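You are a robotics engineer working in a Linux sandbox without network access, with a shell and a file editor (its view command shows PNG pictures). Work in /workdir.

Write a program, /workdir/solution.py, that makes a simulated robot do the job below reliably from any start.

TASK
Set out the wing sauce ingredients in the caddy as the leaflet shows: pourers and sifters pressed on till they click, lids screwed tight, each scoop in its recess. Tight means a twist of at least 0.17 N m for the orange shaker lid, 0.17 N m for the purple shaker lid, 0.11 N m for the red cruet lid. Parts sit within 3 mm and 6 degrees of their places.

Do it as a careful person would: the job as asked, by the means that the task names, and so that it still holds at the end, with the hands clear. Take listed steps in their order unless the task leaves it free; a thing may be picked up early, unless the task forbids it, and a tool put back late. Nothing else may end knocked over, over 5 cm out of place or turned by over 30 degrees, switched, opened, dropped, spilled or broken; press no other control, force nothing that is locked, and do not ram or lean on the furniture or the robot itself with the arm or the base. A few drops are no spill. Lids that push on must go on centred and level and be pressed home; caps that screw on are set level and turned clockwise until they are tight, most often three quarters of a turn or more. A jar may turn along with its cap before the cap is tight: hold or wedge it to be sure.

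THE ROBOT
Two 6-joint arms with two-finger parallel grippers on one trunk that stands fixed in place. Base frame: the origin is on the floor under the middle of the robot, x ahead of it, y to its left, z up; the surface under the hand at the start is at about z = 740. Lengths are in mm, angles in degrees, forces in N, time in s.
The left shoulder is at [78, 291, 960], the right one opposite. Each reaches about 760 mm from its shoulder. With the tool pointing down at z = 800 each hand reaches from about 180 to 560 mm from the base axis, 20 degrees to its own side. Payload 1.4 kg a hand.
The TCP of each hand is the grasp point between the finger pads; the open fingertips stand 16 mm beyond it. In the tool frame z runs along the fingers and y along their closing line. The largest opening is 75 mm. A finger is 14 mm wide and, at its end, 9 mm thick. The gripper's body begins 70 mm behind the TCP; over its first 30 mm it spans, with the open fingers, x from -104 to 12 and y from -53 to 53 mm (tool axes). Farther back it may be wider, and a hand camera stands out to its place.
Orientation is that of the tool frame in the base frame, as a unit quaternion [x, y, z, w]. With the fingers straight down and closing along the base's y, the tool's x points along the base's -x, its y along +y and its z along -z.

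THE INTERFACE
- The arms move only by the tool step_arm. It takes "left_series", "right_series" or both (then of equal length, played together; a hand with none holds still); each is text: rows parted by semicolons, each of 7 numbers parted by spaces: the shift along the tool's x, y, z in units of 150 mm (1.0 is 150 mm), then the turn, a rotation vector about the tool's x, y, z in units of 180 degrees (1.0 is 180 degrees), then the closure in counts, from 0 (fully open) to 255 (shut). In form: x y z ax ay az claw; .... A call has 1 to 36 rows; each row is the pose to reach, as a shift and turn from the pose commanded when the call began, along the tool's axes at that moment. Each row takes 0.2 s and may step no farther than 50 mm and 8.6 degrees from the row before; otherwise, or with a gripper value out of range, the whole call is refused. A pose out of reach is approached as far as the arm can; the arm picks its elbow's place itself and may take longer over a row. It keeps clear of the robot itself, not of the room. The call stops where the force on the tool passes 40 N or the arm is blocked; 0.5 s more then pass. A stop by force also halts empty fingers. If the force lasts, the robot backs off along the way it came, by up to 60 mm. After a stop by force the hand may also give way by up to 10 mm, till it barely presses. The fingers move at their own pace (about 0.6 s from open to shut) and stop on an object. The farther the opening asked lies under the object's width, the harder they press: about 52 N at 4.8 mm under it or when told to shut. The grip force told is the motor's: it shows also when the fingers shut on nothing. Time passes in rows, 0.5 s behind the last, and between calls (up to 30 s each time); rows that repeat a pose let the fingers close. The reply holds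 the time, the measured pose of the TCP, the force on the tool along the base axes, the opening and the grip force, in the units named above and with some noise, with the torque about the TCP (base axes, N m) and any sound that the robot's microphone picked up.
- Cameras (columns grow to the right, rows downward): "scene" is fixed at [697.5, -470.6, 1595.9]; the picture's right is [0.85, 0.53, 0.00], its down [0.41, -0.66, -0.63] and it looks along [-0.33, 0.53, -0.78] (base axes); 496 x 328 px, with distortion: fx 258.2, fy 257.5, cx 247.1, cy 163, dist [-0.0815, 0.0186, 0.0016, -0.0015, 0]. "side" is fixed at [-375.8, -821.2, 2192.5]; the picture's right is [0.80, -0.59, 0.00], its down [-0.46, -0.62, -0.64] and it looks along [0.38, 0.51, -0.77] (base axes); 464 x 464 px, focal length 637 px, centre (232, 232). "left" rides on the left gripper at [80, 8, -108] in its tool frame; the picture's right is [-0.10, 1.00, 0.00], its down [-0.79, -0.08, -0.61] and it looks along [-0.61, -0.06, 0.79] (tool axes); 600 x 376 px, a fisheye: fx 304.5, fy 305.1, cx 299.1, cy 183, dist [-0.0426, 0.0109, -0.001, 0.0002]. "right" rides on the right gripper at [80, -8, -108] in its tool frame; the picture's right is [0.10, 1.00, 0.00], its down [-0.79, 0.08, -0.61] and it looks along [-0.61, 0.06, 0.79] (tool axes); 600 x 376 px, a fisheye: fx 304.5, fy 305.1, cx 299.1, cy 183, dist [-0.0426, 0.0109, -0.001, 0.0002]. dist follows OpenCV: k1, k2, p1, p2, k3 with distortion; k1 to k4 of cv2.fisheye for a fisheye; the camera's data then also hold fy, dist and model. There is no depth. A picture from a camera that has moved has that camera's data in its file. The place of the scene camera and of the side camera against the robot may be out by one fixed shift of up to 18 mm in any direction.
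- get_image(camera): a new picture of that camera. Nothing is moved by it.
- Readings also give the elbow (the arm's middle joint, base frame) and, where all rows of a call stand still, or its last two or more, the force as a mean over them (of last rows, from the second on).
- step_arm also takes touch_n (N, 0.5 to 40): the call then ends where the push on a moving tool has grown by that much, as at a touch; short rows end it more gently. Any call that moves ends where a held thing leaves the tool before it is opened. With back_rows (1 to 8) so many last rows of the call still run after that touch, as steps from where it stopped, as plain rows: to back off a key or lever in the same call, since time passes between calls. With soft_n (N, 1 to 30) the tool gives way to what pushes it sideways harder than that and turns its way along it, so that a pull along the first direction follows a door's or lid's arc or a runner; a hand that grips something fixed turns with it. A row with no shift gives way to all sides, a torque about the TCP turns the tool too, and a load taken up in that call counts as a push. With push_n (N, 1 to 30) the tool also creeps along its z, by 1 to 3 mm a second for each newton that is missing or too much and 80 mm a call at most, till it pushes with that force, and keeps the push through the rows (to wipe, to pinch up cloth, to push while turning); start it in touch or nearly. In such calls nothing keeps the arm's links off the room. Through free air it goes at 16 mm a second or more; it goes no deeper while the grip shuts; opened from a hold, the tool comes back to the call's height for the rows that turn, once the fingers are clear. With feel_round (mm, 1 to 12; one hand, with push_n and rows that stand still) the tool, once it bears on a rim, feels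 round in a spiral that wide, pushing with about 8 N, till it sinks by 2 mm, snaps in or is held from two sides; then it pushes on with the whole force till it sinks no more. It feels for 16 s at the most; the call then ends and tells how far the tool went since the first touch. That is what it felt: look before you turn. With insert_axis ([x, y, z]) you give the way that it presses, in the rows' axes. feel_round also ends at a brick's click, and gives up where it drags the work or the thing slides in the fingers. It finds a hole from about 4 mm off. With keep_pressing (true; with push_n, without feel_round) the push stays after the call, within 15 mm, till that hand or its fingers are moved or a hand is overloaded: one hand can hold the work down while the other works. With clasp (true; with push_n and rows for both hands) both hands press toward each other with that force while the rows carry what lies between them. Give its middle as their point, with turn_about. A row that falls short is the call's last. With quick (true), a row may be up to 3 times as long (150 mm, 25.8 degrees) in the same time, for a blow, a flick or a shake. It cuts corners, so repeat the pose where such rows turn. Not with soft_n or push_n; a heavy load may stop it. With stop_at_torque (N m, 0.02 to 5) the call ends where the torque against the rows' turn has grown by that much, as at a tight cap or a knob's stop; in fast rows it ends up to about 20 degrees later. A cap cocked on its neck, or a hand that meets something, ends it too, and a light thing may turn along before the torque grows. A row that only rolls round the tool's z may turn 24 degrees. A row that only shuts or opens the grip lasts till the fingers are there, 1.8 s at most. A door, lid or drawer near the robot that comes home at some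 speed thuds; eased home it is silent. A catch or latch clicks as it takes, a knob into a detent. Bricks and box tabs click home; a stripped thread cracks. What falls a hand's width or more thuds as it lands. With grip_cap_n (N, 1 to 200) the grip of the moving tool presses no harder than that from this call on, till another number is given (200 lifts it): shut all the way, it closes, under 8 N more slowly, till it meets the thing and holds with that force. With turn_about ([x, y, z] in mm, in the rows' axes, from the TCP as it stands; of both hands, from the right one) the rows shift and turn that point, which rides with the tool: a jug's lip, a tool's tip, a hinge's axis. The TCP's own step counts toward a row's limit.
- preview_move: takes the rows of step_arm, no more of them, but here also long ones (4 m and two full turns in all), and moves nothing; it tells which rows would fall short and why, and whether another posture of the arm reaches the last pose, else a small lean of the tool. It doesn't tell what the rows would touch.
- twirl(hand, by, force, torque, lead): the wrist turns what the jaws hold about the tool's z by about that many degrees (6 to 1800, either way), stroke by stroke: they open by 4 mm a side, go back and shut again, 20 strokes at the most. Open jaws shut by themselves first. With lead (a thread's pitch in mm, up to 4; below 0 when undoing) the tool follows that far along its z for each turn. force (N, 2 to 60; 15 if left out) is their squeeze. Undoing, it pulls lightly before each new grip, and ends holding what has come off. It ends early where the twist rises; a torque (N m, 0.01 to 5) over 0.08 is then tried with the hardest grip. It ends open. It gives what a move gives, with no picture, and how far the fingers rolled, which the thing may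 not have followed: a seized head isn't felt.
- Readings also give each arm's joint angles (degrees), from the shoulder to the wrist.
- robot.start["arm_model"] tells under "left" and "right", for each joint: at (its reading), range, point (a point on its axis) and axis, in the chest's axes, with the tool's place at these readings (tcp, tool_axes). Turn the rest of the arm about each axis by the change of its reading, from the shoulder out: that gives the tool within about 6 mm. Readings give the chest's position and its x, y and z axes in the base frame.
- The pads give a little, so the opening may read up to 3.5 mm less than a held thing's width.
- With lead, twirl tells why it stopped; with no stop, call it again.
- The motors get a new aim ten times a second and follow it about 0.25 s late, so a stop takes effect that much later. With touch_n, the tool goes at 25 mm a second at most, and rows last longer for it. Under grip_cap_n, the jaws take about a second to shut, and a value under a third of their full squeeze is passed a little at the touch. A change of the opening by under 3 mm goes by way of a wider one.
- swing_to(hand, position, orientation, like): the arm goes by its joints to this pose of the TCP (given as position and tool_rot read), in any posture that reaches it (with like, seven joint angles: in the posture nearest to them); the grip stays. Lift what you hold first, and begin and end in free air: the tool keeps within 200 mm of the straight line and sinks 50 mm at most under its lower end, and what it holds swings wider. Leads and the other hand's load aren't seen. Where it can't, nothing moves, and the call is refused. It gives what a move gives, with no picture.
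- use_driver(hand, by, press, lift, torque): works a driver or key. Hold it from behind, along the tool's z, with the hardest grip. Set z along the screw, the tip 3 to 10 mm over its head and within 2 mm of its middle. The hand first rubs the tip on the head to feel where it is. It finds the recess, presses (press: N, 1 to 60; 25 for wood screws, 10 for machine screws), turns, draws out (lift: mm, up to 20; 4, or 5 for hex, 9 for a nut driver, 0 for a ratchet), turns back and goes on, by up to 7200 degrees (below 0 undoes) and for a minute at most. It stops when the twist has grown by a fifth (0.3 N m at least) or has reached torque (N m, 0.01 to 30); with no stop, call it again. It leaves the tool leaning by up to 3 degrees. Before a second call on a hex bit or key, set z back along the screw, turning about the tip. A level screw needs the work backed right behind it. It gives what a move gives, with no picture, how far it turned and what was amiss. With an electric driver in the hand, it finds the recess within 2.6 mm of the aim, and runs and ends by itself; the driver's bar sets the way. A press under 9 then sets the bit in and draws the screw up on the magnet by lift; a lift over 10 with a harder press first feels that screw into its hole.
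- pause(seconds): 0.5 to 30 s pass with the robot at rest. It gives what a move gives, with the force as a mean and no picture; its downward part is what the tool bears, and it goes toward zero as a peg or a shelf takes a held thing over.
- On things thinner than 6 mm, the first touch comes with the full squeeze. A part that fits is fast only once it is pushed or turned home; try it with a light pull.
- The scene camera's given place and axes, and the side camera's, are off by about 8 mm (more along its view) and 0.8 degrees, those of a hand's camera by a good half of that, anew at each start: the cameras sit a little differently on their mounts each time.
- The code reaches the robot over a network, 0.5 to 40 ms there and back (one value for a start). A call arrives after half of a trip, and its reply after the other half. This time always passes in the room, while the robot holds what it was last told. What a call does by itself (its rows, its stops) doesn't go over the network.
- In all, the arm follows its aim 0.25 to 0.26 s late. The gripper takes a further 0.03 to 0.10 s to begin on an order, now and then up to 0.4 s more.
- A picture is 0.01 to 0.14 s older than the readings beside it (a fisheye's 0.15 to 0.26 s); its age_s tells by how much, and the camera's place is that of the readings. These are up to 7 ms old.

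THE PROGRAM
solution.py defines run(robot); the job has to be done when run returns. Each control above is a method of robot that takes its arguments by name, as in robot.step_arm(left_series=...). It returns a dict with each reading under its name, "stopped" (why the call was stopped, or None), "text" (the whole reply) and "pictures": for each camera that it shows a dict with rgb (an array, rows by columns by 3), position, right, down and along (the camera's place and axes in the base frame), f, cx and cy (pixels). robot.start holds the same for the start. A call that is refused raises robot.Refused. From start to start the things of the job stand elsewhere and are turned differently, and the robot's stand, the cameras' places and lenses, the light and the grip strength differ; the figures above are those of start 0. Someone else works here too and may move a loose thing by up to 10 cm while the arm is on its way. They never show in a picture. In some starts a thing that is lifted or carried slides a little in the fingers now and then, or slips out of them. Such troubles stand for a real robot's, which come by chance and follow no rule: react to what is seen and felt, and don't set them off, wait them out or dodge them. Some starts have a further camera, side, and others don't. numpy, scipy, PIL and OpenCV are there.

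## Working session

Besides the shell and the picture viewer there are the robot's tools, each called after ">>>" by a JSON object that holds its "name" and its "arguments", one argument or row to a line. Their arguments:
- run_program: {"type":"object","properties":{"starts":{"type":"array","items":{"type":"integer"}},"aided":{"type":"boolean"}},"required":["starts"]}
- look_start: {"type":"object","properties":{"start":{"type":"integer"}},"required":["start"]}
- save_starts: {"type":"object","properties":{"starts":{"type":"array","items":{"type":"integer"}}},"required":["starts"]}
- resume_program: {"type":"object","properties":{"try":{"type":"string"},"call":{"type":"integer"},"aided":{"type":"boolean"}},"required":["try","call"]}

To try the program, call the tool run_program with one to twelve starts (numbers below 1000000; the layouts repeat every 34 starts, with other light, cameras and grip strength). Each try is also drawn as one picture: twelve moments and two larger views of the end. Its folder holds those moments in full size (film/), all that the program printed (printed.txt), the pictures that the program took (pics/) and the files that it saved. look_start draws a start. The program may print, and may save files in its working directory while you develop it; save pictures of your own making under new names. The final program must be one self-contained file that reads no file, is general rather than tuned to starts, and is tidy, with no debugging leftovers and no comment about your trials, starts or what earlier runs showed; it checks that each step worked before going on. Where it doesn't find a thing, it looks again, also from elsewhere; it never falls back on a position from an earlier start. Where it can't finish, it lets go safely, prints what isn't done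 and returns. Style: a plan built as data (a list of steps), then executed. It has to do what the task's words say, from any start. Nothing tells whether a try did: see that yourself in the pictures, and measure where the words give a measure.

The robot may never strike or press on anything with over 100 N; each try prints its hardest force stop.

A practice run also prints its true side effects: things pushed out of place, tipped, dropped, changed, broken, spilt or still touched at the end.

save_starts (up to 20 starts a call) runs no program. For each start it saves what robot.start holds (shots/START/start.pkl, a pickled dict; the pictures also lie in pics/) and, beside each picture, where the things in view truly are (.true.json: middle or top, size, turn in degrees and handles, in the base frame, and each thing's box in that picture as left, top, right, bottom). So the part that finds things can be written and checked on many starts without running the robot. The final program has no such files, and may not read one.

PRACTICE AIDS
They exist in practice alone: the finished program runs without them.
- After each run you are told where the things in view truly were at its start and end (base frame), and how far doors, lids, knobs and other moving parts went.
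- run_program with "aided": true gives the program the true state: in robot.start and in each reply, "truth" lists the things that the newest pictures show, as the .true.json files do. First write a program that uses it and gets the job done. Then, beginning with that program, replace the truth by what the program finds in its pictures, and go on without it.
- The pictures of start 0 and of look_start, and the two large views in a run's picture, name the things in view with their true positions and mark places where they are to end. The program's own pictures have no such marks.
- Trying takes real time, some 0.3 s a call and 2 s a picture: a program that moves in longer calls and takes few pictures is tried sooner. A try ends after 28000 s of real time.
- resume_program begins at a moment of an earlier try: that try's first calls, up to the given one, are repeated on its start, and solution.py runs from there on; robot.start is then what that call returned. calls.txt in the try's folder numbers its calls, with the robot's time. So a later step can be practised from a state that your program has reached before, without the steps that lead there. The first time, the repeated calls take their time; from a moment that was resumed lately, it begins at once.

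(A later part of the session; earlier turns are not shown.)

```bash
cd /workdir; cat src/08_holds.py src/09_handling.py
```

```text
# ---------------------------------------------------------------------------- choosing holds

TILTS = np.array([-20, -10, 0, 10, 20, 26, 32, 37, 41, 45, 48, 52, 57, 62, 67])
SIGHT_BALLS = np.array([[80 * part, 0, 9 - 117 * part, 10 - 6 * part] for part in (0.25, 0.4, 0.55, 0.7)])
DETOUR, HOPELESS = 2.5, 15.0


def grip_pose(point, heading, tilt):
    """The tool with its pads round the upright through a point, and its fingertips level with that point."""
    tool, lean = tool_pose(np.zeros(3), heading, tilt), np.radians(tilt)
    tool[..., :3, 3] = point + 7 * (np.cos(lean) + np.abs(np.sin(lean)))[..., None] * UP - apply(tool, GRIP_POINT)
    return tool


def least_gap(balls, obstacles):
    return min((block.distance(apply(inverse(frame), balls[:, :3])) - balls[:, 3]).min() for frame, block in obstacles)


@lru_cache(maxsize=None)
class Holds:
    """Every way to hold a thing, as tool poses in its frame. Holds that its symmetry makes alike share a group."""

    def __init__(self, kind):
        rows = np.array([(*point, width, tilt, heading) for point, width, headings in kind.grips
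                         for tilt in TILTS for heading in headings or range(0, 360, 10)], float)
        tools = grip_pose(rows[:, :3], rows[:, 5], rows[:, 4])
        fits = [least_gap(hand_balls(width + 1.2), [(inverse(tool), block) for block in kind.solids]) > -0.3
                for tool, width in zip(tools, rows[:, 3])]
        rows, self.tools = rows[fits], tools[fits]
        self.points, self.widths = rows[:, :3], rows[:, 3]
        self.openings = self.widths + (16 if kind.family == "bottle" else 11)
        self.rises = kind.top - self.points[:, 2] + 25
        self.costs = 1.2 * (self.widths > self.widths.min())
        self.groups = np.unique(np.c_[rows[:, :5], rows[:, 5] % (kind.period or 1)], axis=0, return_inverse=True)[1].ravel()

    def leg(self, taking, leaving):
        """The cost of each hold (last axis) for taking the thing up at one place and leaving it at another."""
        best = np.full((self.groups.max() + 1,) + leaving.shape[:-1], np.inf)
        np.minimum.at(best, self.groups, leaving.T)
        return taking + best[self.groups].T


def strain(room, hand, tools, openings, skip, exacting=False, slack=0.0):
    """How awkward each tool pose is; infinite where the arm can't take it, even with this much slack."""
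    reach = np.minimum(reach_margin(hand, tools), reach_margin(hand, raised(tools, 50)))
    costs, openings = np.full(len(tools), np.inf), np.broadcast_to(openings, len(tools))
    for opening in np.unique(openings[reach > -3.5 - slack]):
        chosen = (reach > -3.5 - slack) & (openings == opening)
        able, balls = tools[chosen], hand_balls(opening)
        tips = np.median(apply(able, balls[:2, :3])[..., 2].min(1)) - balls[0, 3]
        steps = [(frame, block) for frame, block in room.floors() if frame[2, 3] + block.high > tips + 5]
        gap = np.minimum(clearance(hand, able, balls, room.walls(skip) + steps, 25.0),
                         clearance(hand, able, BODY_BALLS, room.floors(), 25.0) + 2)
        body = body_clearance(room.calibration, hand, able, opening)
        sight = clearance(hand, able, SIGHT_BALLS, room.things(skip) + [(room.caddy, CADDY_BLOCKS[1])], 0.0)
        heading, tilt = stance_of(hand, able)[:, 3:].T
        costs[chosen] = (np.where(np.minimum(gap - 1, body + 8) > -slack, 50 / (np.maximum(gap, 0) + 2) ** 2, np.inf)
                         + 2 * (np.maximum(15 - body, 0) / 15) ** 2 + 1.5 * np.clip(-sight / 8, 0, 1)
                         + (np.maximum(6 - reach[chosen], 0) / 8) ** 2 + 0.3 * (heading / 90) ** 2
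                         + (1.5 if exacting else 0.6) * ((tilt - 8) / 45) ** 2)
    for barred in (tool for barred_hand, tool in room.barred if barred_hand == hand):
        costs += 2 * np.exp(-(((tools - barred)[:, :3] / [0.6, 0.6, 0.6, 80]) ** 2).sum((1, 2)))
    return costs


def hold_costs(room, name, frame, exacting=False, hands=SIDE):
    """For each hand, the cost of each hold on a thing that stands at this frame; exacting where it has to fit there."""
    holds, skip = Holds(KINDS[name]), [name] + room.stack(frame)
    return np.array([strain(room, hand, frame @ holds.tools, holds.openings, skip, exacting)
                     + holds.costs * (5 if exacting else 1) for hand in hands])


def free_spots(room, name, rng, for_long=False):
    """Frames at which a thing can wait: on the deck, on the trays, or where another one stood."""
    kind, walls = KINDS[name], room.walls([name]) + [(shift(20, 0, 0), ROBOT_BLOCKS[0])]
    recesses = [(room.caddy, block) for block in RECESSES]
    feet = np.vstack([replace(block, high=-1).outline(8)[0] for block in kind.solids if block.low == 0])
    areas = [apply(room.caddy, rng.uniform([-140, -70, 0], [140, -10, 0], (250, 3)))]
    if for_long and kind.family == "scoop":
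        areas = [[]]
    areas += [apply(tray, rng.uniform([-130, -90, 0], [130, 90, 0], (60, 3))) for tray in room.trays]
    if kind.family != "scoop" and room.vacated:
        areas.append(np.array(room.vacated))
    spots = []
    for places, most in zip(areas, (20, 10, 10, 6)):
        found = []
        for place in places:
            frame = pose(rz(rng.uniform(0, kind.period)), [*place[:2], room.level(place)])
            under = apply(frame, feet)
            if (len(found) < most and (room.level(under) == frame[2, 3]).all()
                    and least_gap(np.c_[under, np.zeros(len(under))], recesses) > 4
                    and least_gap(block_balls(kind.solids, frame), walls) > 10):
                found.append(frame)
        spots += found
    return spots


def choose_way(room, name, leaving, rng, later=None):
    """The cheapest (cost, hand, spot) to get a thing to where its holds cost this much.

    spot is where it has to be set down on the way, or None. With later, it waits there till the room is like that.
    """
    holds, taking = Holds(KINDS[name]), hold_costs(room, name, room.frames()[name])
    direct = holds.leg(taking, leaving).min(1) + (np.inf if later else 0)
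    best = direct.min(), list(SIDE)[direct.argmin()], None
    for bearable in (2, 4, 6):
        for spot in free_spots(room, name, rng, later is not None) if best[0] > DETOUR + bearable else ():
            there = hold_costs(room, name, spot)
            first = holds.leg(taking, there).min(1)
            if first.min() + DETOUR < best[0]:
                cost = first.min() + DETOUR + holds.leg(hold_costs(later, name, spot) if later else there, leaving).min()
                if cost < best[0]:
                    best = cost, list(SIDE)[first.argmin()], spot
    return best


def choose_strokes(room, name):
    """The cheapest (cost, hand, tilt, first heading, last heading) for turning a seated lid clockwise."""
    kind, frame = KINDS[name], room.frames()[name]
    point, best = apply(frame, kind.grips[0][0]), (np.inf,)
    for hand in SIDE:
        headings = bearing(hand, point) + np.arange(-100, 101, 5)
        tools = grip_pose(point, *np.meshgrid(headings, TILTS))
        costs = strain(room, hand, tools.reshape(-1, 4, 4), kind.grips[0][1] + 11, room.stack(frame), True)
        for span in (20, 30, 40, 60, 80, 100, 120):
            worst = sliding_window_view(costs.reshape(len(TILTS), -1), span // 5 + 1, 1).max(-1) + 80 / span
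            row, column = np.unravel_index(worst.argmin(), worst.shape)
            best = min(best, (worst.min(), hand, TILTS[row], headings[column] + span, headings[column]))
    if not np.isfinite(best[0]):
        raise Setback("no hand can turn it")
    return best
# ---------------------------------------------------------------------------- handling


def review(crew, name):
    """Finds a thing again from close by, and what stands round it; gives its track."""
    room, shot, before = crew.room, crew.look(), crew.room.frames()[name]
    lean = 2.5 if KINDS[name].family == "scoop" else 0.3
    track = Track(name, before, (3.5, 2.5, lean, 3))
    if not crew.see(shot, track, pose(), (8, 4, 4 if name in room.seated else lean, 8)):
        room.lose(name, before[:3, 3])
        raise Setback("it is not where it was")
    offset = (track.frame - before)[:3, 3] * [1, 1, 0]
    for other, frame in list(room.loose.items()):
        if other != name and norm((frame - before)[:3, 3]) < 170:
            neighbour = Track(other, shift(*offset / 2) @ frame, (3.5, 1, 0.3, 2))
            if crew.see(shot, neighbour, raised(pose(), track.frame[2, 3] - before[2, 3])) and neighbour.shown > 0.5:
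                room.put(other, neighbour.frame)
    for index, tray in enumerate(room.trays):
        if TRAY_RIM.distance(apply(inverse(tray), before[:3, 3])) < 120:
            expected = inverse(shot.camera) @ shift(*offset[:2] / 2, track.frame[2, 3] - before[2, 3]) @ tray
            fit = locate(shot, tray_edges, expected, np.array([3.5, 3.5, 1, 0.2, 0.2, 0.7]), room.cover(shot))
            if fit.support > 0.6 and fit.seen > 0.1:
                room.trays[index] = pose(rz(yaw_of(shot.camera @ fit.frame)), [*apply(shot.camera, fit.frame[:3, 3])[:2], TABLE_Z])
    if name in room.loose:
        room.put(name, track.frame)
    return track


def close_on(crew, track, tool_at, rise, width):
    """Lowers the open hand from over a thing, looks once more and grips it; tool_at gives the pose for its frame."""
    arm = crew.arm
    arm.settle(raised(tool_at(track.frame), rise - 14), 1.6, tries=3)
    arm.slide(raised(tool_at(track.frame), 5), 60)
    if not crew.see(arm.look(), track, pose(), (3, 2, 1, 3)) and track.shown > 0.3:
        crew.room.lose(track.kind.name, track.frame[:3, 3])
        raise Setback("it is no longer under the hand")
    tool = tool_at(track.frame)
    arm.settle(raised(tool, 4), 1.2, tries=3)
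    for _ in range(2):
        if arm.tool[2, 3] > tool[2, 3] + 1.2:
            arm.bear(tool, 0)
    if arm.tool[2, 3] > tool[2, 3] + 3.5:
        raise Setback("a finger stands on something")
    arm.grip(0)
    if not -5 < arm.opening - width < 2.5:
        raise Setback("the grip missed")


def take(crew, name, hand, leaving):
    """Lifts a thing by a hold that suits the place it goes to, where its holds cost this much."""
    room, holds, arm, chosen = crew.room, Holds(KINDS[name]), crew.use(hand), None
    for _ in range(3):
        frame = room.frames()[name]
        costs = holds.leg(hold_costs(room, name, frame, hands=[hand])[0], leaving)
        if not np.isfinite(costs.min()):
            raise Setback("no hold is free")
        if chosen is not None and costs[chosen] < costs.min() + 0.5:
            break
        chosen = costs.argmin()
        arm.aim_fingers(holds.openings[chosen])
        crew.go(arm, raised(frame @ holds.tools[chosen], holds.rises[chosen]))
        track = review(crew, name)

    def tool_at(seen):
        level = room.stand(track.kind, seen)
        level[:3, 3] += apply(seen, holds.points[chosen]) - apply(level, holds.points[chosen])
        return level @ holds.tools[chosen]
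    close_on(crew, track, tool_at, holds.rises[chosen], holds.widths[chosen])
    track.frame = inverse(arm.tool) @ track.frame
    track.frame[1, 3] -= apply(track.frame, holds.points[chosen])[1]
    track.covariance += track.spread((0.5, 0.3, 0.3, 2))
    crew.see(arm.look(), track, arm.tool, (2, 2, 2, 4))
    track.width, track.opening, track.rise = arm.opening, holds.openings[chosen], holds.rises[chosen]
    track.origin, track.setbacks, crew.held, arm.weight = room.loose.get(name), 0, track, track.kind.weight
    if track.origin is not None:
        room.vacated.append(track.origin[:3, 3])
    room.forget(name)
    arm.slide(raised(arm.tool, 35), 70)
    check_hold(crew)


def check_hold(crew):
    if abs(crew.arm.opening - crew.held.width) > 4:
        raise Setback("it slipped out of the fingers")


class Placing:
    """Sets the held thing on a seat (caddy's frame), into which it sinks by entry from the rim."""

    def __init__(self, crew, seat, entry=0.0, host=""):
        self.crew, self.arm, self.held, self.room = crew, crew.arm, crew.held, crew.room
        self.entry, self.host = entry, host
        seats = seat @ pose(rz(np.arange(0, 360, self.held.kind.period or 5)))
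        costs = strain(self.room, self.arm.hand, self.room.caddy @ seats @ inverse(self.held.frame), self.held.opening,
                       self.room.stack(self.room.caddy @ seat), slack=3.0)
        self.seat, self.possible = seats[costs.argmin()], np.isfinite(costs.min())

    def tool(self, height):
        return raised(self.room.caddy @ self.seat, height) @ inverse(self.held.frame)

    @property
    def offset(self):
        """The held thing's twist from its seat."""
        return twist(inverse(self.room.caddy @ self.seat) @ self.arm.tool @ self.held.frame)

    def look(self, host):
        check_hold(self.crew)
        shot = self.crew.look()
        self.crew.see(shot, self.held, self.arm.tool, self.held.sliding())
        if host and self.crew.see(shot, host, self.room.caddy):
            self.seat = shift(*(host.frame[:2, 3] - self.seat[:2, 3]), 0) @ self.seat

    def approach(self):
        host = self.host and Track(self.host, self.room.seated[self.host], (0.8, 0.1, 0.1, 1))
        self.crew.go(self.arm, self.tool(self.entry + 35))
        self.look(host)
        self.arm.slide(self.tool(self.entry + 10), 60)
        self.look(host)
        if self.entry:
            self.arm.settle(self.tool(self.entry + 4), 0.7, self.held.frame[:3, 3])

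    def descend(self):
        """Goes down till the thing bears on something; gives its height over the seat."""
        aim = self.offset[2]
        while self.offset[2] - aim < 3.6 and aim > -14:
            aim = max(aim - 5, self.offset[2] - 6)
            self.arm.bear(self.tool(aim), 0)
            check_hold(self.crew)
        return self.offset[2]

    def sink(self):
        """Down to the seat; where the thing stops on the rim, it is rubbed round to find the way in."""
        deep = np.clip(0.45 * self.entry, 2.5, 6)
        for radius in (5, 8):
            height = self.descend()
            if height < deep or "snap" in self.arm.heard:
                return
            self.arm.stir(self.tool(height - 2), radius, 2.0)
        if self.descend() > deep + 1 and "snap" not in self.arm.heard:
            raise Setback("it does not go in")

    def press(self):
        height, strength = self.offset[2], self.arm.strength()
        for push in np.minimum([4, 7, 9, 11, 13, 15, 17, 20], strength):
            if "snap" in self.arm.heard or not self.arm.bear(self.tool(min(height, 1) - 1), push):
                break
        self.arm.bear(self.tool(min(height, 0)), 0)

    def let_go(self):
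        """Opens the hand and lifts it clear; gives where the thing is in the caddy's frame."""
        arm, held = self.arm, self.held
        arm.weight = 0.0
        arm.bear(self.tool(self.offset[2] - 0.5), 0)
        frame = inverse(self.room.caddy) @ arm.tool @ held.frame
        arm.grip(held.opening)
        self.crew.held = None
        return frame

    def withdraw(self):
        self.arm.slide(raised(self.arm.tool, self.held.rise), 70)


def set_down(crew, spot):
    """Sets the held thing down on a flat spot."""
    placing = Placing(crew, inverse(crew.room.caddy) @ spot)
    if not placing.possible:
        raise Setback("the hand can't set it down")
    placing.approach()
    if placing.descend() > 9:
        raise Setback("something is in the way")
    crew.room.put(placing.held.kind.name, crew.room.caddy @ placing.let_go())
    placing.withdraw()


def put_away(crew):
    """Sets down whatever is held, where it came from or on any free spot."""
    if crew.held is None:
        return
    origins = [] if crew.held.origin is None else [crew.held.origin]
    for spot in origins + free_spots(crew.room, crew.held.kind.name, crew.rng):
        try:
            if Placing(crew, inverse(crew.room.caddy) @ spot).possible:
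                set_down(crew, spot)
        except Setback:
            recover(crew)
        if crew.held is None:
            return
    raise Setback("there is no place to set it down")


def move_on(crew, name, leaving, later=None):
    """Takes a thing up, or one leg nearer to where its holds cost this much; tells whether it is still held."""
    if name not in crew.room.frames():
        crew.search(name)
    cost, hand, spot = choose_way(crew.room, name, leaving, crew.rng, later)
    if not np.isfinite(cost):
        raise Setback("no hand can bring it there")
    costs = leaving if spot is None else hold_costs(crew.room, name, spot)
    take(crew, name, hand, costs[list(SIDE).index(hand)])
    if spot is not None:
        set_down(crew, spot)
    return spot is None


def bring(crew, step):
    """Fetches the step's thing and lowers it to its seat; gives the placing, with the thing still held."""
    room = crew.room
    for _ in range(4):
        seat = step.seat(room.seated)
        if crew.held or move_on(crew, step.name, hold_costs(room, step.name, room.caddy @ seat, step.exacting)):
            placing = Placing(crew, seat, step.entry, step.host)
            if not placing.possible:
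                crew.held.setbacks += 1
                raise Setback("the hold does not suit the seat")
            placing.approach()
            crew.arm.heard = ""
            placing.sink()
            return placing
    raise Setback("it does not get to its seat")


def leave(crew, step, placing):
    """Lets go of a thing on its seat and looks at it; tells how far its feet are off, or None if it does not show."""
    frame, seat = placing.let_go(), placing.seat
    crew.room.seated[step.name] = seat
    placing.withdraw()
    track = Track(step.name, pose(rz(yaw_of(frame)), seat[:3, 3]), (1, 0.5, 0.3, 2))
    if not crew.see(crew.look(), track, crew.room.caddy, (3, 4, 3, 3)):
        if track.shown > 0.6 and track.support < 0.4:
            crew.room.lose(step.name, apply(crew.room.caddy, seat[:3, 3]))
            raise Setback("it is not on its seat")
        return None
    feet = np.array([[block.x, block.y, 0] for block in track.kind.solids if block.low == 0])
    miss = norm(apply(track.frame, feet) - apply(seat, feet)).max()
    crew.room.seated[step.name] = track.frame if miss > 3.5 else pose(rz(yaw_of(track.frame)), [*track.frame[:2, 3], seat[2, 3]])
    return miss


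def set_in(crew, step):
    """A bottle into its well, or a scoop into its recess."""
    miss = leave(crew, step, bring(crew, step))
    if miss is not None and miss > (8 if KINDS[step.name].family == "bottle" else 3.5):
        raise Setback("it does not sit right")


def press_on(crew, step):
    """A pourer or a sifter onto its bottle, till it clicks."""
    placing = bring(crew, step)
    placing.press()
    leave(crew, step, placing)
    if "snap" not in crew.arm.heard:
        raise Setback("it does not click")


def screw_on(crew, step):
    """A lid onto its bottle, and tight."""
    if crew.held is not None or step.name not in crew.room.seated:
        leave(crew, step, bring(crew, step))
    tighten(crew, step)


def tighten(crew, step):
    """Turns a lid stroke by stroke about its upright till the twist is well over the one asked for."""
    room, (point, width, _) = crew.room, KINDS[step.name].grips[0]
    _, hand, tilt, first, last = choose_strokes(room, step.name)
    arm, rise = crew.use(hand), KINDS[step.name].top - point[2] + 25
    arm.aim_fingers(width + 11)
    crew.go(arm, raised(grip_pose(apply(room.frames()[step.name], point), first, tilt), rise))
    track = review(crew, step.name)
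    close_on(crew, track, lambda frame: grip_pose(apply(frame, point), first, tilt), rise, width)
    axis, turned = apply(track.frame, point), 0.0

    def tool(heading):
        return grip_pose(axis - UP * min(turned / 120, 4), heading, tilt)
    while turned < 1100:
        heading, twists = first, [0.0]
        while heading > last and np.mean(twists[-2:]) < 2.2 * step.twist and twists[-1] < 3 * step.twist:
            stride = min(12 if max(twists[-2:]) < 0.085 else 3, heading - last)
            heading, turned = heading - stride, turned + stride
            if not arm.bear(tool(heading), 2, 60):
                raise Setback(arm.stop)
            twists.append(arm.moment[2])
        heading = heading_of(arm.tool)
        if twists[-1] > 2.2 * step.twist:
            break
        arm.bear(tool(heading), 0)
        arm.grip(width + 11)
        arm.move(tool(np.linspace(heading, heading + wrap(first - heading), 25)[1:]), 150)
        arm.settle(tool(first), 1.3, tries=3)
        arm.grip(0)
        if not -5 < arm.opening - width < 2.5:
            raise Setback("the grip missed")
    else:
        raise Setback("it does not get tight")
    arm.bear(tool(heading), 0)
    arm.bear(tool(heading_of(arm.tool) + 4.5), 0)
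    arm.grip(width + 11)
    arm.slide(raised(arm.tool, rise), 70)


def recover(crew):
    """After a setback: sees whether the hand still holds its thing, and takes it clear."""
    arm = crew.arm
    if crew.held is not None and abs(arm.opening - crew.held.width) > 4:
        crew.room.lose(crew.held.kind.name, apply(arm.tool, crew.held.frame[:3, 3]))
        crew.held, crew.goal, arm.weight = None, None, 0.0
    if crew.held is None and arm.closure == 255:
        arm.grip(arm.opening + 11)
    if body_clearance(crew.calibration, arm.hand, arm.tool[None], arm.opening)[0] < 10:
        ways = ((25, 0, 30), (30, 0, 0), (0, 0, 20))
    else:
        ways = ((0, 0, 40), (0, 0, 20), 30 * unit(shoulder(arm.hand) - arm.tool[:3, 3]))
    for way in ways:
        try:
            return arm.slide(shift(*way) @ arm.tool, 60)
        except Setback:
            continue
```

```bash
cd /workdir; cat src/10_plan.py src/02t_things.py src/02_shapes.py
```

```text
# ---------------------------------------------------------------------------- the plan


@dataclass(frozen=True)
class Step:
    """Seats a thing at a place in its host's frame (the caddy's, without a host).

    Stages keep the leaflet's order; within one, the order is free. entry is the way from the rim
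    down to the seat, twist the least that a lid has to be tightened with, in N m.
    """
    stage: int
    action: object
    name: str
    place: tuple
    entry: float
    host: str = ""
    twist: float = 0.0

    @property
    def exacting(self):
        """Whether the thing has to be held quite true to go onto its seat."""
        return KINDS[self.name].family != "bottle"

    def seat(self, seated):
        return (seated[self.host] if self.host else pose()) @ shift(*self.place)


PLAN = [
    Step(1, set_in, "soy cruet", (COLUMNS[0], WELL_Y, 10), 23.8),
    Step(1, set_in, "vinegar cruet", (COLUMNS[1], WELL_Y, 10), 23.8),
    Step(1, set_in, "ginger shaker", (COLUMNS[2], WELL_Y, 10), 23.8),
    Step(1, set_in, "garlic shaker", (COLUMNS[3], WELL_Y, 10), 23.8),
    Step(1, set_in, "maple cruet", (COLUMNS[4], WELL_Y, 10), 23.8),
    Step(2, press_on, "blue pourer", (0, 0, 111.5), 10.5, "soy cruet"),
    Step(2, press_on, "beige pourer", (0, 0, 115.5), 10.5, "vinegar cruet"),
    Step(3, press_on, "yellow sifter", (0, 0, 81.3), 6.7, "ginger shaker"),
    Step(3, press_on, "white sifter", (0, 0, 87.3), 6.7, "garlic shaker"),
    Step(4, screw_on, "red cruet lid", (0, 0, 116.4), 11.6, "maple cruet", 0.11),
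    Step(4, screw_on, "purple shaker lid", (0, 0, -3.3), 12.4, "white sifter", 0.17),
    Step(4, screw_on, "orange shaker lid", (0, 0, -3.3), 12.4, "yellow sifter", 0.17),
    Step(5, set_in, "half tablespoon scoop", (COLUMNS[1], BOWL_Y, 13), 5),
    Step(5, set_in, "half teaspoon scoop", (COLUMNS[2], BOWL_Y, 13), 5),
    Step(5, set_in, "teaspoon scoop", (COLUMNS[3], BOWL_Y, 13), 5),
    Step(5, set_in, "tablespoon scoop", (COLUMNS[4], BOWL_Y, 13), 5),
]


def seats_of(steps):
    """Where these steps' things end, in the caddy's frame."""
    seats = {}
    for step in PLAN:
        seats[step.name] = step.seat(seats)
    return {step.name: seats[step.name] for step in steps}


def effort(room, step):
    """What it takes to grip a step's thing where it is, and to hold it at its seat; HOPELESS at the most."""
    here, seat = room.frames().get(step.name), room.caddy @ seats_of(PLAN)[step.name]
    return np.minimum([HOPELESS if here is None else hold_costs(room, step.name, here).min(),
                       hold_costs(room, step.name, seat, step.exacting).min()], HOPELESS)


def most_urgent(room, steps):
    """The step that would suffer most, or gain least, by waiting for the others."""
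    def regret(step):
        later = room.imagine(seats_of([other for other in steps if other is not step]))
        return (effort(later, step) - effort(room, step)).sum()
    return max(steps, key=regret) if len(steps) > 1 else steps[0]


def at_its_turn(room, step):
    """The room as it will be when a step's stage begins."""
    return room.imagine(seats_of([other for other in PLAN if other.stage < step.stage]))


def arrange(room):
    """The plan for this room: only where the bottles would bar a recess do the scoops behind them go first."""
    efforts = {step: (effort(room, step)[1], effort(at_its_turn(room, step), step)[1])
               for step in PLAN if KINDS[step.name].family == "scoop"}
    if not any(now < later == HOPELESS for now, later in efforts.values()):
        return list(PLAN)
    early = [step for step, (now, later) in efforts.items() if later > now + DETOUR]
    return [replace(step, stage=0) for step in early] + [step for step in PLAN if step not in early]


def bring_forward(crew, step):
    """Moves a thing to where it can wait, if the things of earlier stages would shut it in."""
    room, later = crew.room, at_its_turn(crew.room, step)
    put_away(crew)
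    if step.name in room.loose and effort(later, step)[0] > effort(room, step)[0] + DETOUR:
        move_on(crew, step.name, hold_costs(later, step.name, room.caddy @ seats_of(PLAN)[step.name], True), later)


def persist(crew, action, step, tries):
    """Tries an action till it works, keeping away from the poses that failed; tells whether it did."""
    crew.room.barred.clear()
    for _ in range(tries):
        try:
            if crew.caddy_lost or (crew.held is not None and crew.held.setbacks > 1):
                put_away(crew)
            if crew.caddy_lost:
                crew.refind_caddy()
            action(crew, step)
            return True
        except Setback as setback:
            print(f"{step.name}: {setback}")
            recover(crew)
            if crew.goal is not None:
                crew.room.barred.append(crew.goal)
            if crew.held is not None:
                crew.held.setbacks += 1
    put_away(crew)
    return False


def work(crew, left):
    """Carries out the steps in left, and takes those that are done off that list."""
    for stage in sorted({step.stage for step in left}):
        done = set(KINDS) - {step.name for step in left}
        steps = [step for step in left if step.stage == stage and (not step.host or step.host in done)]
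        while steps:
            step = most_urgent(crew.room, steps)
            steps.remove(step)
            if persist(crew, step.action, step, 7):
                left.remove(step)


def carry_out(robot, crew, left):
    try:
        if not crew.surveyed:
            crew.survey()
            left[:] = arrange(crew.room)
        for step in left:
            if step.stage > 1 and not crew.room.seated:
                persist(crew, bring_forward, step, 3)
        work(crew, left)
        work(crew, left)
        for hand in SIDE:
            crew.park(hand)
    except (Setback, robot.Refused) as trouble:
        print(f"Stopping: {trouble}")
    print("Not done: " + ", ".join(step.name for step in left) if left else "The caddy is set out.")


def run(robot):
    carry_out(robot, Crew(robot), list(PLAN))
# ---------------------------------------------------------------------------- things


@dataclass(frozen=True)
class Kind:
    """What is known of a thing beforehand. Its frame has its origin under its upright axis.

    drawn lists blocks, the one of its colour first, each with the weights of its rim, its sides and its foot.
    colour is a logarithm, taken against the caddy's bamboo. grips lists places to hold it by, each as
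    (point under the fingertips, width, headings); period is the turn after which it looks the same.
    """
    name: str
    family: str
    colour: tuple
    drawn: tuple
    solids: tuple
    grips: tuple
    period: float = 0.0
    weight: float = 0.0

    @property
    def top(self):
        return max(block.high for block in self.solids)

    def edges(self, eye):
        parts = []
        for block, rim, sides, foot in self.drawn:
            around = 4 * int(np.clip((block.width + block.depth) / 7, 3, 11))
            upward = int(np.clip((block.high - block.low) / 4 + 1, 2, 10))
            parts += [block.rim(around, weight=rim), block.limbs(upward, eye, weight=sides),
                      block.foot(around, eye, weight=foot)]
        edges = Edges.join(parts)
        edges = edges[edges.weight > 0]
        for block in self.solids if self.family in ("pourer", "scoop") else ():
            edges = edges[~block.crosses(eye, edges.places, -0.7)]
        return edges

    def rims(self, only_round):
        return Edges.join([block.rim(40, weight=rim) for block, rim, _, _ in self.drawn
                           if rim == 1 and (block.depth == 2 * block.corner or not only_round)])


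def cruet(name, colour, weight, side, corner, neck, heights):
    fill, shoulder_z, neck_z, top = heights
    drawn = ((square(side - 3.6, corner - 1.8, 5, fill), 1, 1, 0.6), (disc(neck, neck_z, top - 0.7), 1, 1, 1),
             (disc(neck - 4.5, 0, top), 0.4, 0, 0))
    solids = (square(side, corner, 0, shoulder_z), disc(neck, shoulder_z, neck_z, taper=(neck - side) / 2),
              disc(neck, neck_z, top))
    return Kind(name, "bottle", colour, drawn, solids, (((0, 0, neck_z + 2), neck, None),),
                0 if 2 * corner == side else 90, weight)


def shaker(name, colour, weight, side, mouth, fill, top):
    ring = disc(mouth + 6.5, top - 15.6, top - 7.6)
    drawn = ((square(side - 4.3, 0.235 * side - 2, 7, fill), 1, 1, 0.6), (disc(mouth, top - 8, top - 0.5), 1, 1, 0),
             (disc(mouth - 3, 0, top + 1), 0.6, 0, 0), (ring, 0.5, 1, 1))
    solids = (square(side, 9, 0, top - 22), ring, disc(mouth, 0, top))
    return Kind(name, "bottle", colour, drawn, solids, (((0, 0, top - 14), ring.width, None),), 90, weight)


def pourer(name, colour, size):
    collar, spout, lip = disc(size, 0, 13.8), disc(11.9, 14, 27, taper=-1.8), disc(13.9, 27.5, 29)
    drawn = ((collar, 1, 1, 1), (spout, 0, 1, 0), (lip, 1, 0, 0), (disc(10.3, 0, 29), 1, 0, 0))
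    return Kind(name, "pourer", colour, drawn, (collar, disc(13, 14, 29)), (((0, 0, 2.5), size, None),))


def cap(name, family, colour, size, top, grip_low):
    body = disc(size, 0, top)
    return Kind(name, family, colour, ((body, 1, 1, 1),), (body,), (((0, 0, grip_low), size, None),))


def scoop(name, size, top):
    bowl, peg = disc(size, 0, top, taper=2.8), disc(8.2, 0, 10, y=FOOT_Y - BOWL_Y)
    start, end = size / 2 + 9.2, 102.3
    handle = Block(13, end - start, 4, 10.3, 15.1, y=-(end + start) / 2)
    neck = Block(9, 12, 0, top - 4, top - 0.5, y=-size / 2 - 5)
    grips = tuple(((0, -along, 7.0), 13, (90, -90)) for along in (start + 9, start + 24, 76))
    slanted = tuple(90 + lean + back for lean in (-45, -30, -15, 0, 15, 30, 45) for back in (0, 180))
    return Kind(name, "scoop", (-2.45, -2.1, -0.9), ((bowl, 1, 1, 1), (handle, 1, 0, 1), (peg, 0, 1, 0.6)),
                (bowl, handle, peg, neck), grips + (((0, 0, top - 5), size, slanted),), 360)


KINDS = {kind.name: kind for kind in (
    cruet("soy cruet", (-0.95, -0.75, -0.25), 2.2, 41, 20.5, 19.0, (77.5, 84, 100.2, 122)),
    cruet("vinegar cruet", (0.27, 0.5, 0.8), 2.5, 46.2, 23.1, 24.7, (77.7, 84, 100.4, 126)),
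    cruet("maple cruet", (0.0, -0.2, -0.22), 3.7, 44.4, 9.8, 22.9, (85.3, 92, 108, 128)),
    shaker("ginger shaker", (-0.03, 0.1, 0.27), 1.5, 41.8, 28.4, 62.0, 88),
    shaker("garlic shaker", (0.13, 0.4, 0.82), 1.8, 50.9, 36.2, 68.4, 94),
    pourer("blue pourer", (-1.7, -0.9, 0.1), 25.3), pourer("beige pourer", (0.0, 0.1, 0.35), 31.5),
    cap("yellow sifter", "sifter", (0.1, 0.2, -0.4), 34.6, 8.6, 1.5),
    cap("white sifter", "sifter", (0.2, 0.4, 0.9), 42.6, 8.6, 1.5),
    cap("red cruet lid", "lid", (0.0, -1.0, -0.5), 30.2, 17.0, 4),
    cap("orange shaker lid", "lid", (0.1, -0.2, -0.9), 42.3, 19.3, 5),
    cap("purple shaker lid", "lid", (-0.5, -0.6, 0.5), 50.4, 19.3, 5),
    scoop("half teaspoon scoop", 22.2, 11.8), scoop("teaspoon scoop", 27.7, 13.0),
    scoop("half tablespoon scoop", 31.6, 15.0), scoop("tablespoon scoop", 39.6, 19.0))}

TRAY_RIM, TRAY_FLOOR = Block(320, 240, 16, 0, 12, wall=3), Block(320, 240, 16, 0, 4)
CARD_LEAN, CARD_WIDTH, CARD_HEIGHT = 29.5, 425.0, 304.0
BLUER = (-0.3, 0.3, 1)


def tray_edges(eye):
    return TRAY_RIM.rim(140, BLUER)


def leaflet_edges(eye):
    """The leaflet's frame has its origin in the middle of its foot, and x toward its back."""
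    part, slope, sideways = np.linspace(0.03, 0.97, 30)[:, None], ry(CARD_LEAN) @ UP, np.array([0, 1.0, 0])
    return Edges.join([Edges.of((part - 0.5) * CARD_WIDTH * sideways, sideways, slope, BLUER)]
                      + [Edges.of(side * CARD_WIDTH / 2 * sideways + part * CARD_HEIGHT * slope, slope, -side * sideways)
                         for side in (-1, 1)])
# ---------------------------------------------------------------------------- shapes


@dataclass(frozen=True)
class Block:
    """An upright prism with rounded corners; its foot is narrower all round by taper. With a wall, it is hollow."""
    width: float
    depth: float
    corner: float
    low: float
    high: float
    x: float = 0.0
    y: float = 0.0
    taper: float = 0.0
    wall: float = 0.0

    def distance(self, points):
        """Signed distance of points from the block."""
        height = points[..., 2]
        over_x = np.abs(points[..., 0] - self.x) - self.width / 2 + self.corner
        over_y = np.abs(points[..., 1] - self.y) - self.depth / 2 + self.corner
        side = np.hypot(np.maximum(over_x, 0), np.maximum(over_y, 0)) - self.corner
        side += np.minimum(np.maximum(over_x, over_y), 0)
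        if self.taper:
            side += self.taper * np.clip((self.high - height) / (self.high - self.low), 0, 1)
        if self.wall:
            side = np.abs(side + self.wall / 2) - self.wall / 2
        level = np.maximum(self.low - height, height - self.high)
        return np.hypot(np.maximum(side, 0), np.maximum(level, 0)) + np.minimum(np.maximum(side, level), 0)

    def outline(self, count):
        """Points spread evenly round the top face, and their outward normals."""
        a, b = self.width / 2 - self.corner, self.depth / 2 - self.corner
        arc = np.pi / 2 * self.corner + 1e-6
        marks = np.cumsum([0, 2 * b, arc, 2 * a, arc, 2 * b, arc, 2 * a, arc]) + 1e-9 * np.arange(9)
        way = (np.arange(count) + 0.5) / count * marks[-1]
        angle = np.interp(way, marks, np.pi / 2 * np.array([0, 0, 1, 1, 2, 2, 3, 3, 4]))
        normal = np.stack([np.cos(angle), np.sin(angle), 0 * angle], -1)
        core = np.stack([np.interp(way, marks, a * np.array([1, 1, 1, -1, -1, -1, -1, 1, 1])) + self.x,
                         np.interp(way, marks, b * np.array([-1, 1, 1, 1, 1, -1, -1, -1, -1])) + self.y,
                         np.full(count, self.high)], -1)
        return core + self.corner * normal, normal

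    def rim(self, count, step=(0, 0, 0), weight=1.0):
        places, normal = self.outline(count)
        return Edges.of(places, np.cross(UP, normal), -normal, step, weight)

    def foot(self, count, eye, step=(0, 0, 0), weight=1.0):
        """The part of the lower edge that faces the eye."""
        places, normal = self.outline(count)
        places = places - self.taper * normal - (self.high - self.low) * UP
        return Edges.of(places, np.cross(UP, normal), -normal, step, weight)[self.facing(count, eye) > 0]

    def facing(self, count, eye):
        places, normal = self.outline(count)
        return ((eye - places) * (normal - UP * self.taper / (self.high - self.low))).sum(1)

    def limbs(self, count, eye, step=(0, 0, 0), weight=1.0):
        """The upright edges of the silhouette."""
        places, normal = self.outline(120)
        facing = self.facing(120, eye) > 0
        turning = np.flatnonzero(facing != np.roll(facing, 1))
        down = -self.taper * normal[turning] - (self.high - self.low) * UP
        part = np.linspace(0.12, 0.88, count)[:, None, None]
        return Edges.of((places[turning] + part * down).reshape(-1, 3), np.tile(unit(down), (count, 1)),
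                        np.tile(-normal[turning], (count, 1)), step, weight)

    def crosses(self, eye, points, margin=0.0, beyond=False):
        """Whether the block lies between the eye and each point (or on the ray behind it)."""
        way = points - eye
        rise = np.where(np.abs(way[:, 2]) < 1e-6, 1e-6, way[:, 2])
        ends = (np.array([[self.low - margin], [self.high + margin]]) - eye[2]) / rise
        near, far = np.clip(np.sort(ends, 0), *((1, 3) if beyond else (0, 1)))
        part = near + np.linspace(0.02, 0.98, 10)[:, None] * (far - near)
        return (far > near) & (self.distance(eye + part[..., None] * way).min(0) < margin)


def disc(diameter, low, high, **more):
    return Block(diameter, diameter, diameter / 2, low, high, **more)


def square(side, corner, low, high, **more):
    return Block(side, side, corner, low, high, **more)


# The caddy's frame: origin under its middle, x along the row of wells, y toward the wells.
DECK_Z, RIM_Z, STEP_Y, WELL_Y, LABEL_Y, BOWL_Y, FOOT_Y = 18.0, 33.8, 40.0, 74.2, 31.3, -1.8, -95.8
COLUMNS = (-125.9, -63.9, -2.9, 63.1, 129.1)
CADDY_BLOCKS = (Block(324, 220, 0, 0, DECK_Z), Block(324, 70, 0, 0, RIM_Z, y=75))
WELLS = tuple(square(side, corner, 0, RIM_Z, x=x, y=WELL_Y) for x, side, corner in
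              zip(COLUMNS, (43.6, 48.7, 43.9, 52.7, 46.8), (21.8, 24.35, 7, 7, 7)))
LABELS = tuple(Block(56.6, 13.8, 0, 0, DECK_Z, x=x, y=LABEL_Y) for x in COLUMNS)
LABEL_STEPS = ((-1, -0.3, 0.5), (-1, -0.2, 0), (-0.5, -1, -0.5), (-1, -0.9, 0.3), (-0.5, -1, -0.5))
RECESSES = tuple(disc(size, 0, DECK_Z, x=x, y=y) for x, bowl in zip(COLUMNS[1:], (33.4, 24.5, 29.2, 40.8))
                 for size, y in ((bowl, BOWL_Y), (12.0, FOOT_Y)))
DARKER = (-1, -1, -0.6)


def caddy_edges(eye):
    parts = [label.rim(28, step) for label, step in zip(LABELS, LABEL_STEPS)]
    parts += [well.rim(28, DARKER) for well in WELLS]
    parts += [recess.rim(18 if recess.width > 20 else 10, DARKER) for recess in RECESSES]
    deck = CADDY_BLOCKS[0].rim(90, weight=0.5)
    parts += [deck[deck.places[:, 1] < STEP_Y], CADDY_BLOCKS[1].rim(70, weight=0.5)]
    edges = Edges.join(parts)
    return edges[(edges.places[:, 2] > DECK_Z) | ~CADDY_BLOCKS[1].crosses(eye, edges.places, 0.7)]


# A finger's outline in the tool's frame, y counted outward from its pad.
FINGER_FRONT = np.array([[6.5, 2.3, 15.45], [7.05, 6.45, -10.7], [7.5, 23.15, -52.45]])
FINGER_BACK = np.array([[-7.0, 0, 15.5], [-17.7, 0, 3.3], [-52.9, 1.7, -40.0]])
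FINGER_ROOT = np.array([[9, 0, -62], [9, 25, -62], [-70, 0, -62], [-70, 25, -62], [-20, 23, -48]])


def on_finger(points, side, opening):
    return (points + [-0.5, opening / 2, -3.4]) * [1, side, 1]


def finger_edges(opening):
    parts = []
    for side in (-1, 1):
        front, back = on_finger(FINGER_FRONT, side, opening), on_finger(FINGER_BACK, side, opening)
        for line, count, inward in ((front[:2], 12, -side), (front[1:], 14, -side), (back[:2], 5, side),
                                    (back[1:], 17, side)):
            places = line[0] + np.linspace(0.1, 0.8 if inward == side else 0.9, count)[:, None] * (line[1] - line[0])
            parts.append(Edges.of(places, unit(line[1] - line[0]), (0, inward, 0), (-1, -1, -1)))
        tip = on_finger(np.array([[7.0, 0.7, 15.7]]), side, opening)
        parts.append(Edges.of(tip, (0, 1, 0), (0, 0, -1), (-1, -1, -1), 4.0))
    return Edges.join(parts)


def gripper_hulls(opening):
    """Corner points of the convex pieces of the gripper that its camera sees."""
    front, back = FINGER_FRONT, FINGER_BACK
    pieces = [np.vstack([front[:2], back[:2], [[7, 0, 16], [7, 0, -11], [-29, 0, -11]]]),
              np.vstack([front[1:], back[2:], FINGER_ROOT, [[7, 0, -11], [-29, 0, -11]]])]
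    hulls = [on_finger(piece, side, opening) for piece in pieces for side in (-1, 1)]
    bar = np.array([[x, y, z] for x in (9, -20) for y in (-40, 25) for z in (-60, -70)])
    body = np.array([[x, y, z] for x in (12, -60) for y in (-54, 54) for z in (-70, -95)])
    return hulls + [on_finger(bar, -1, opening), body]
```

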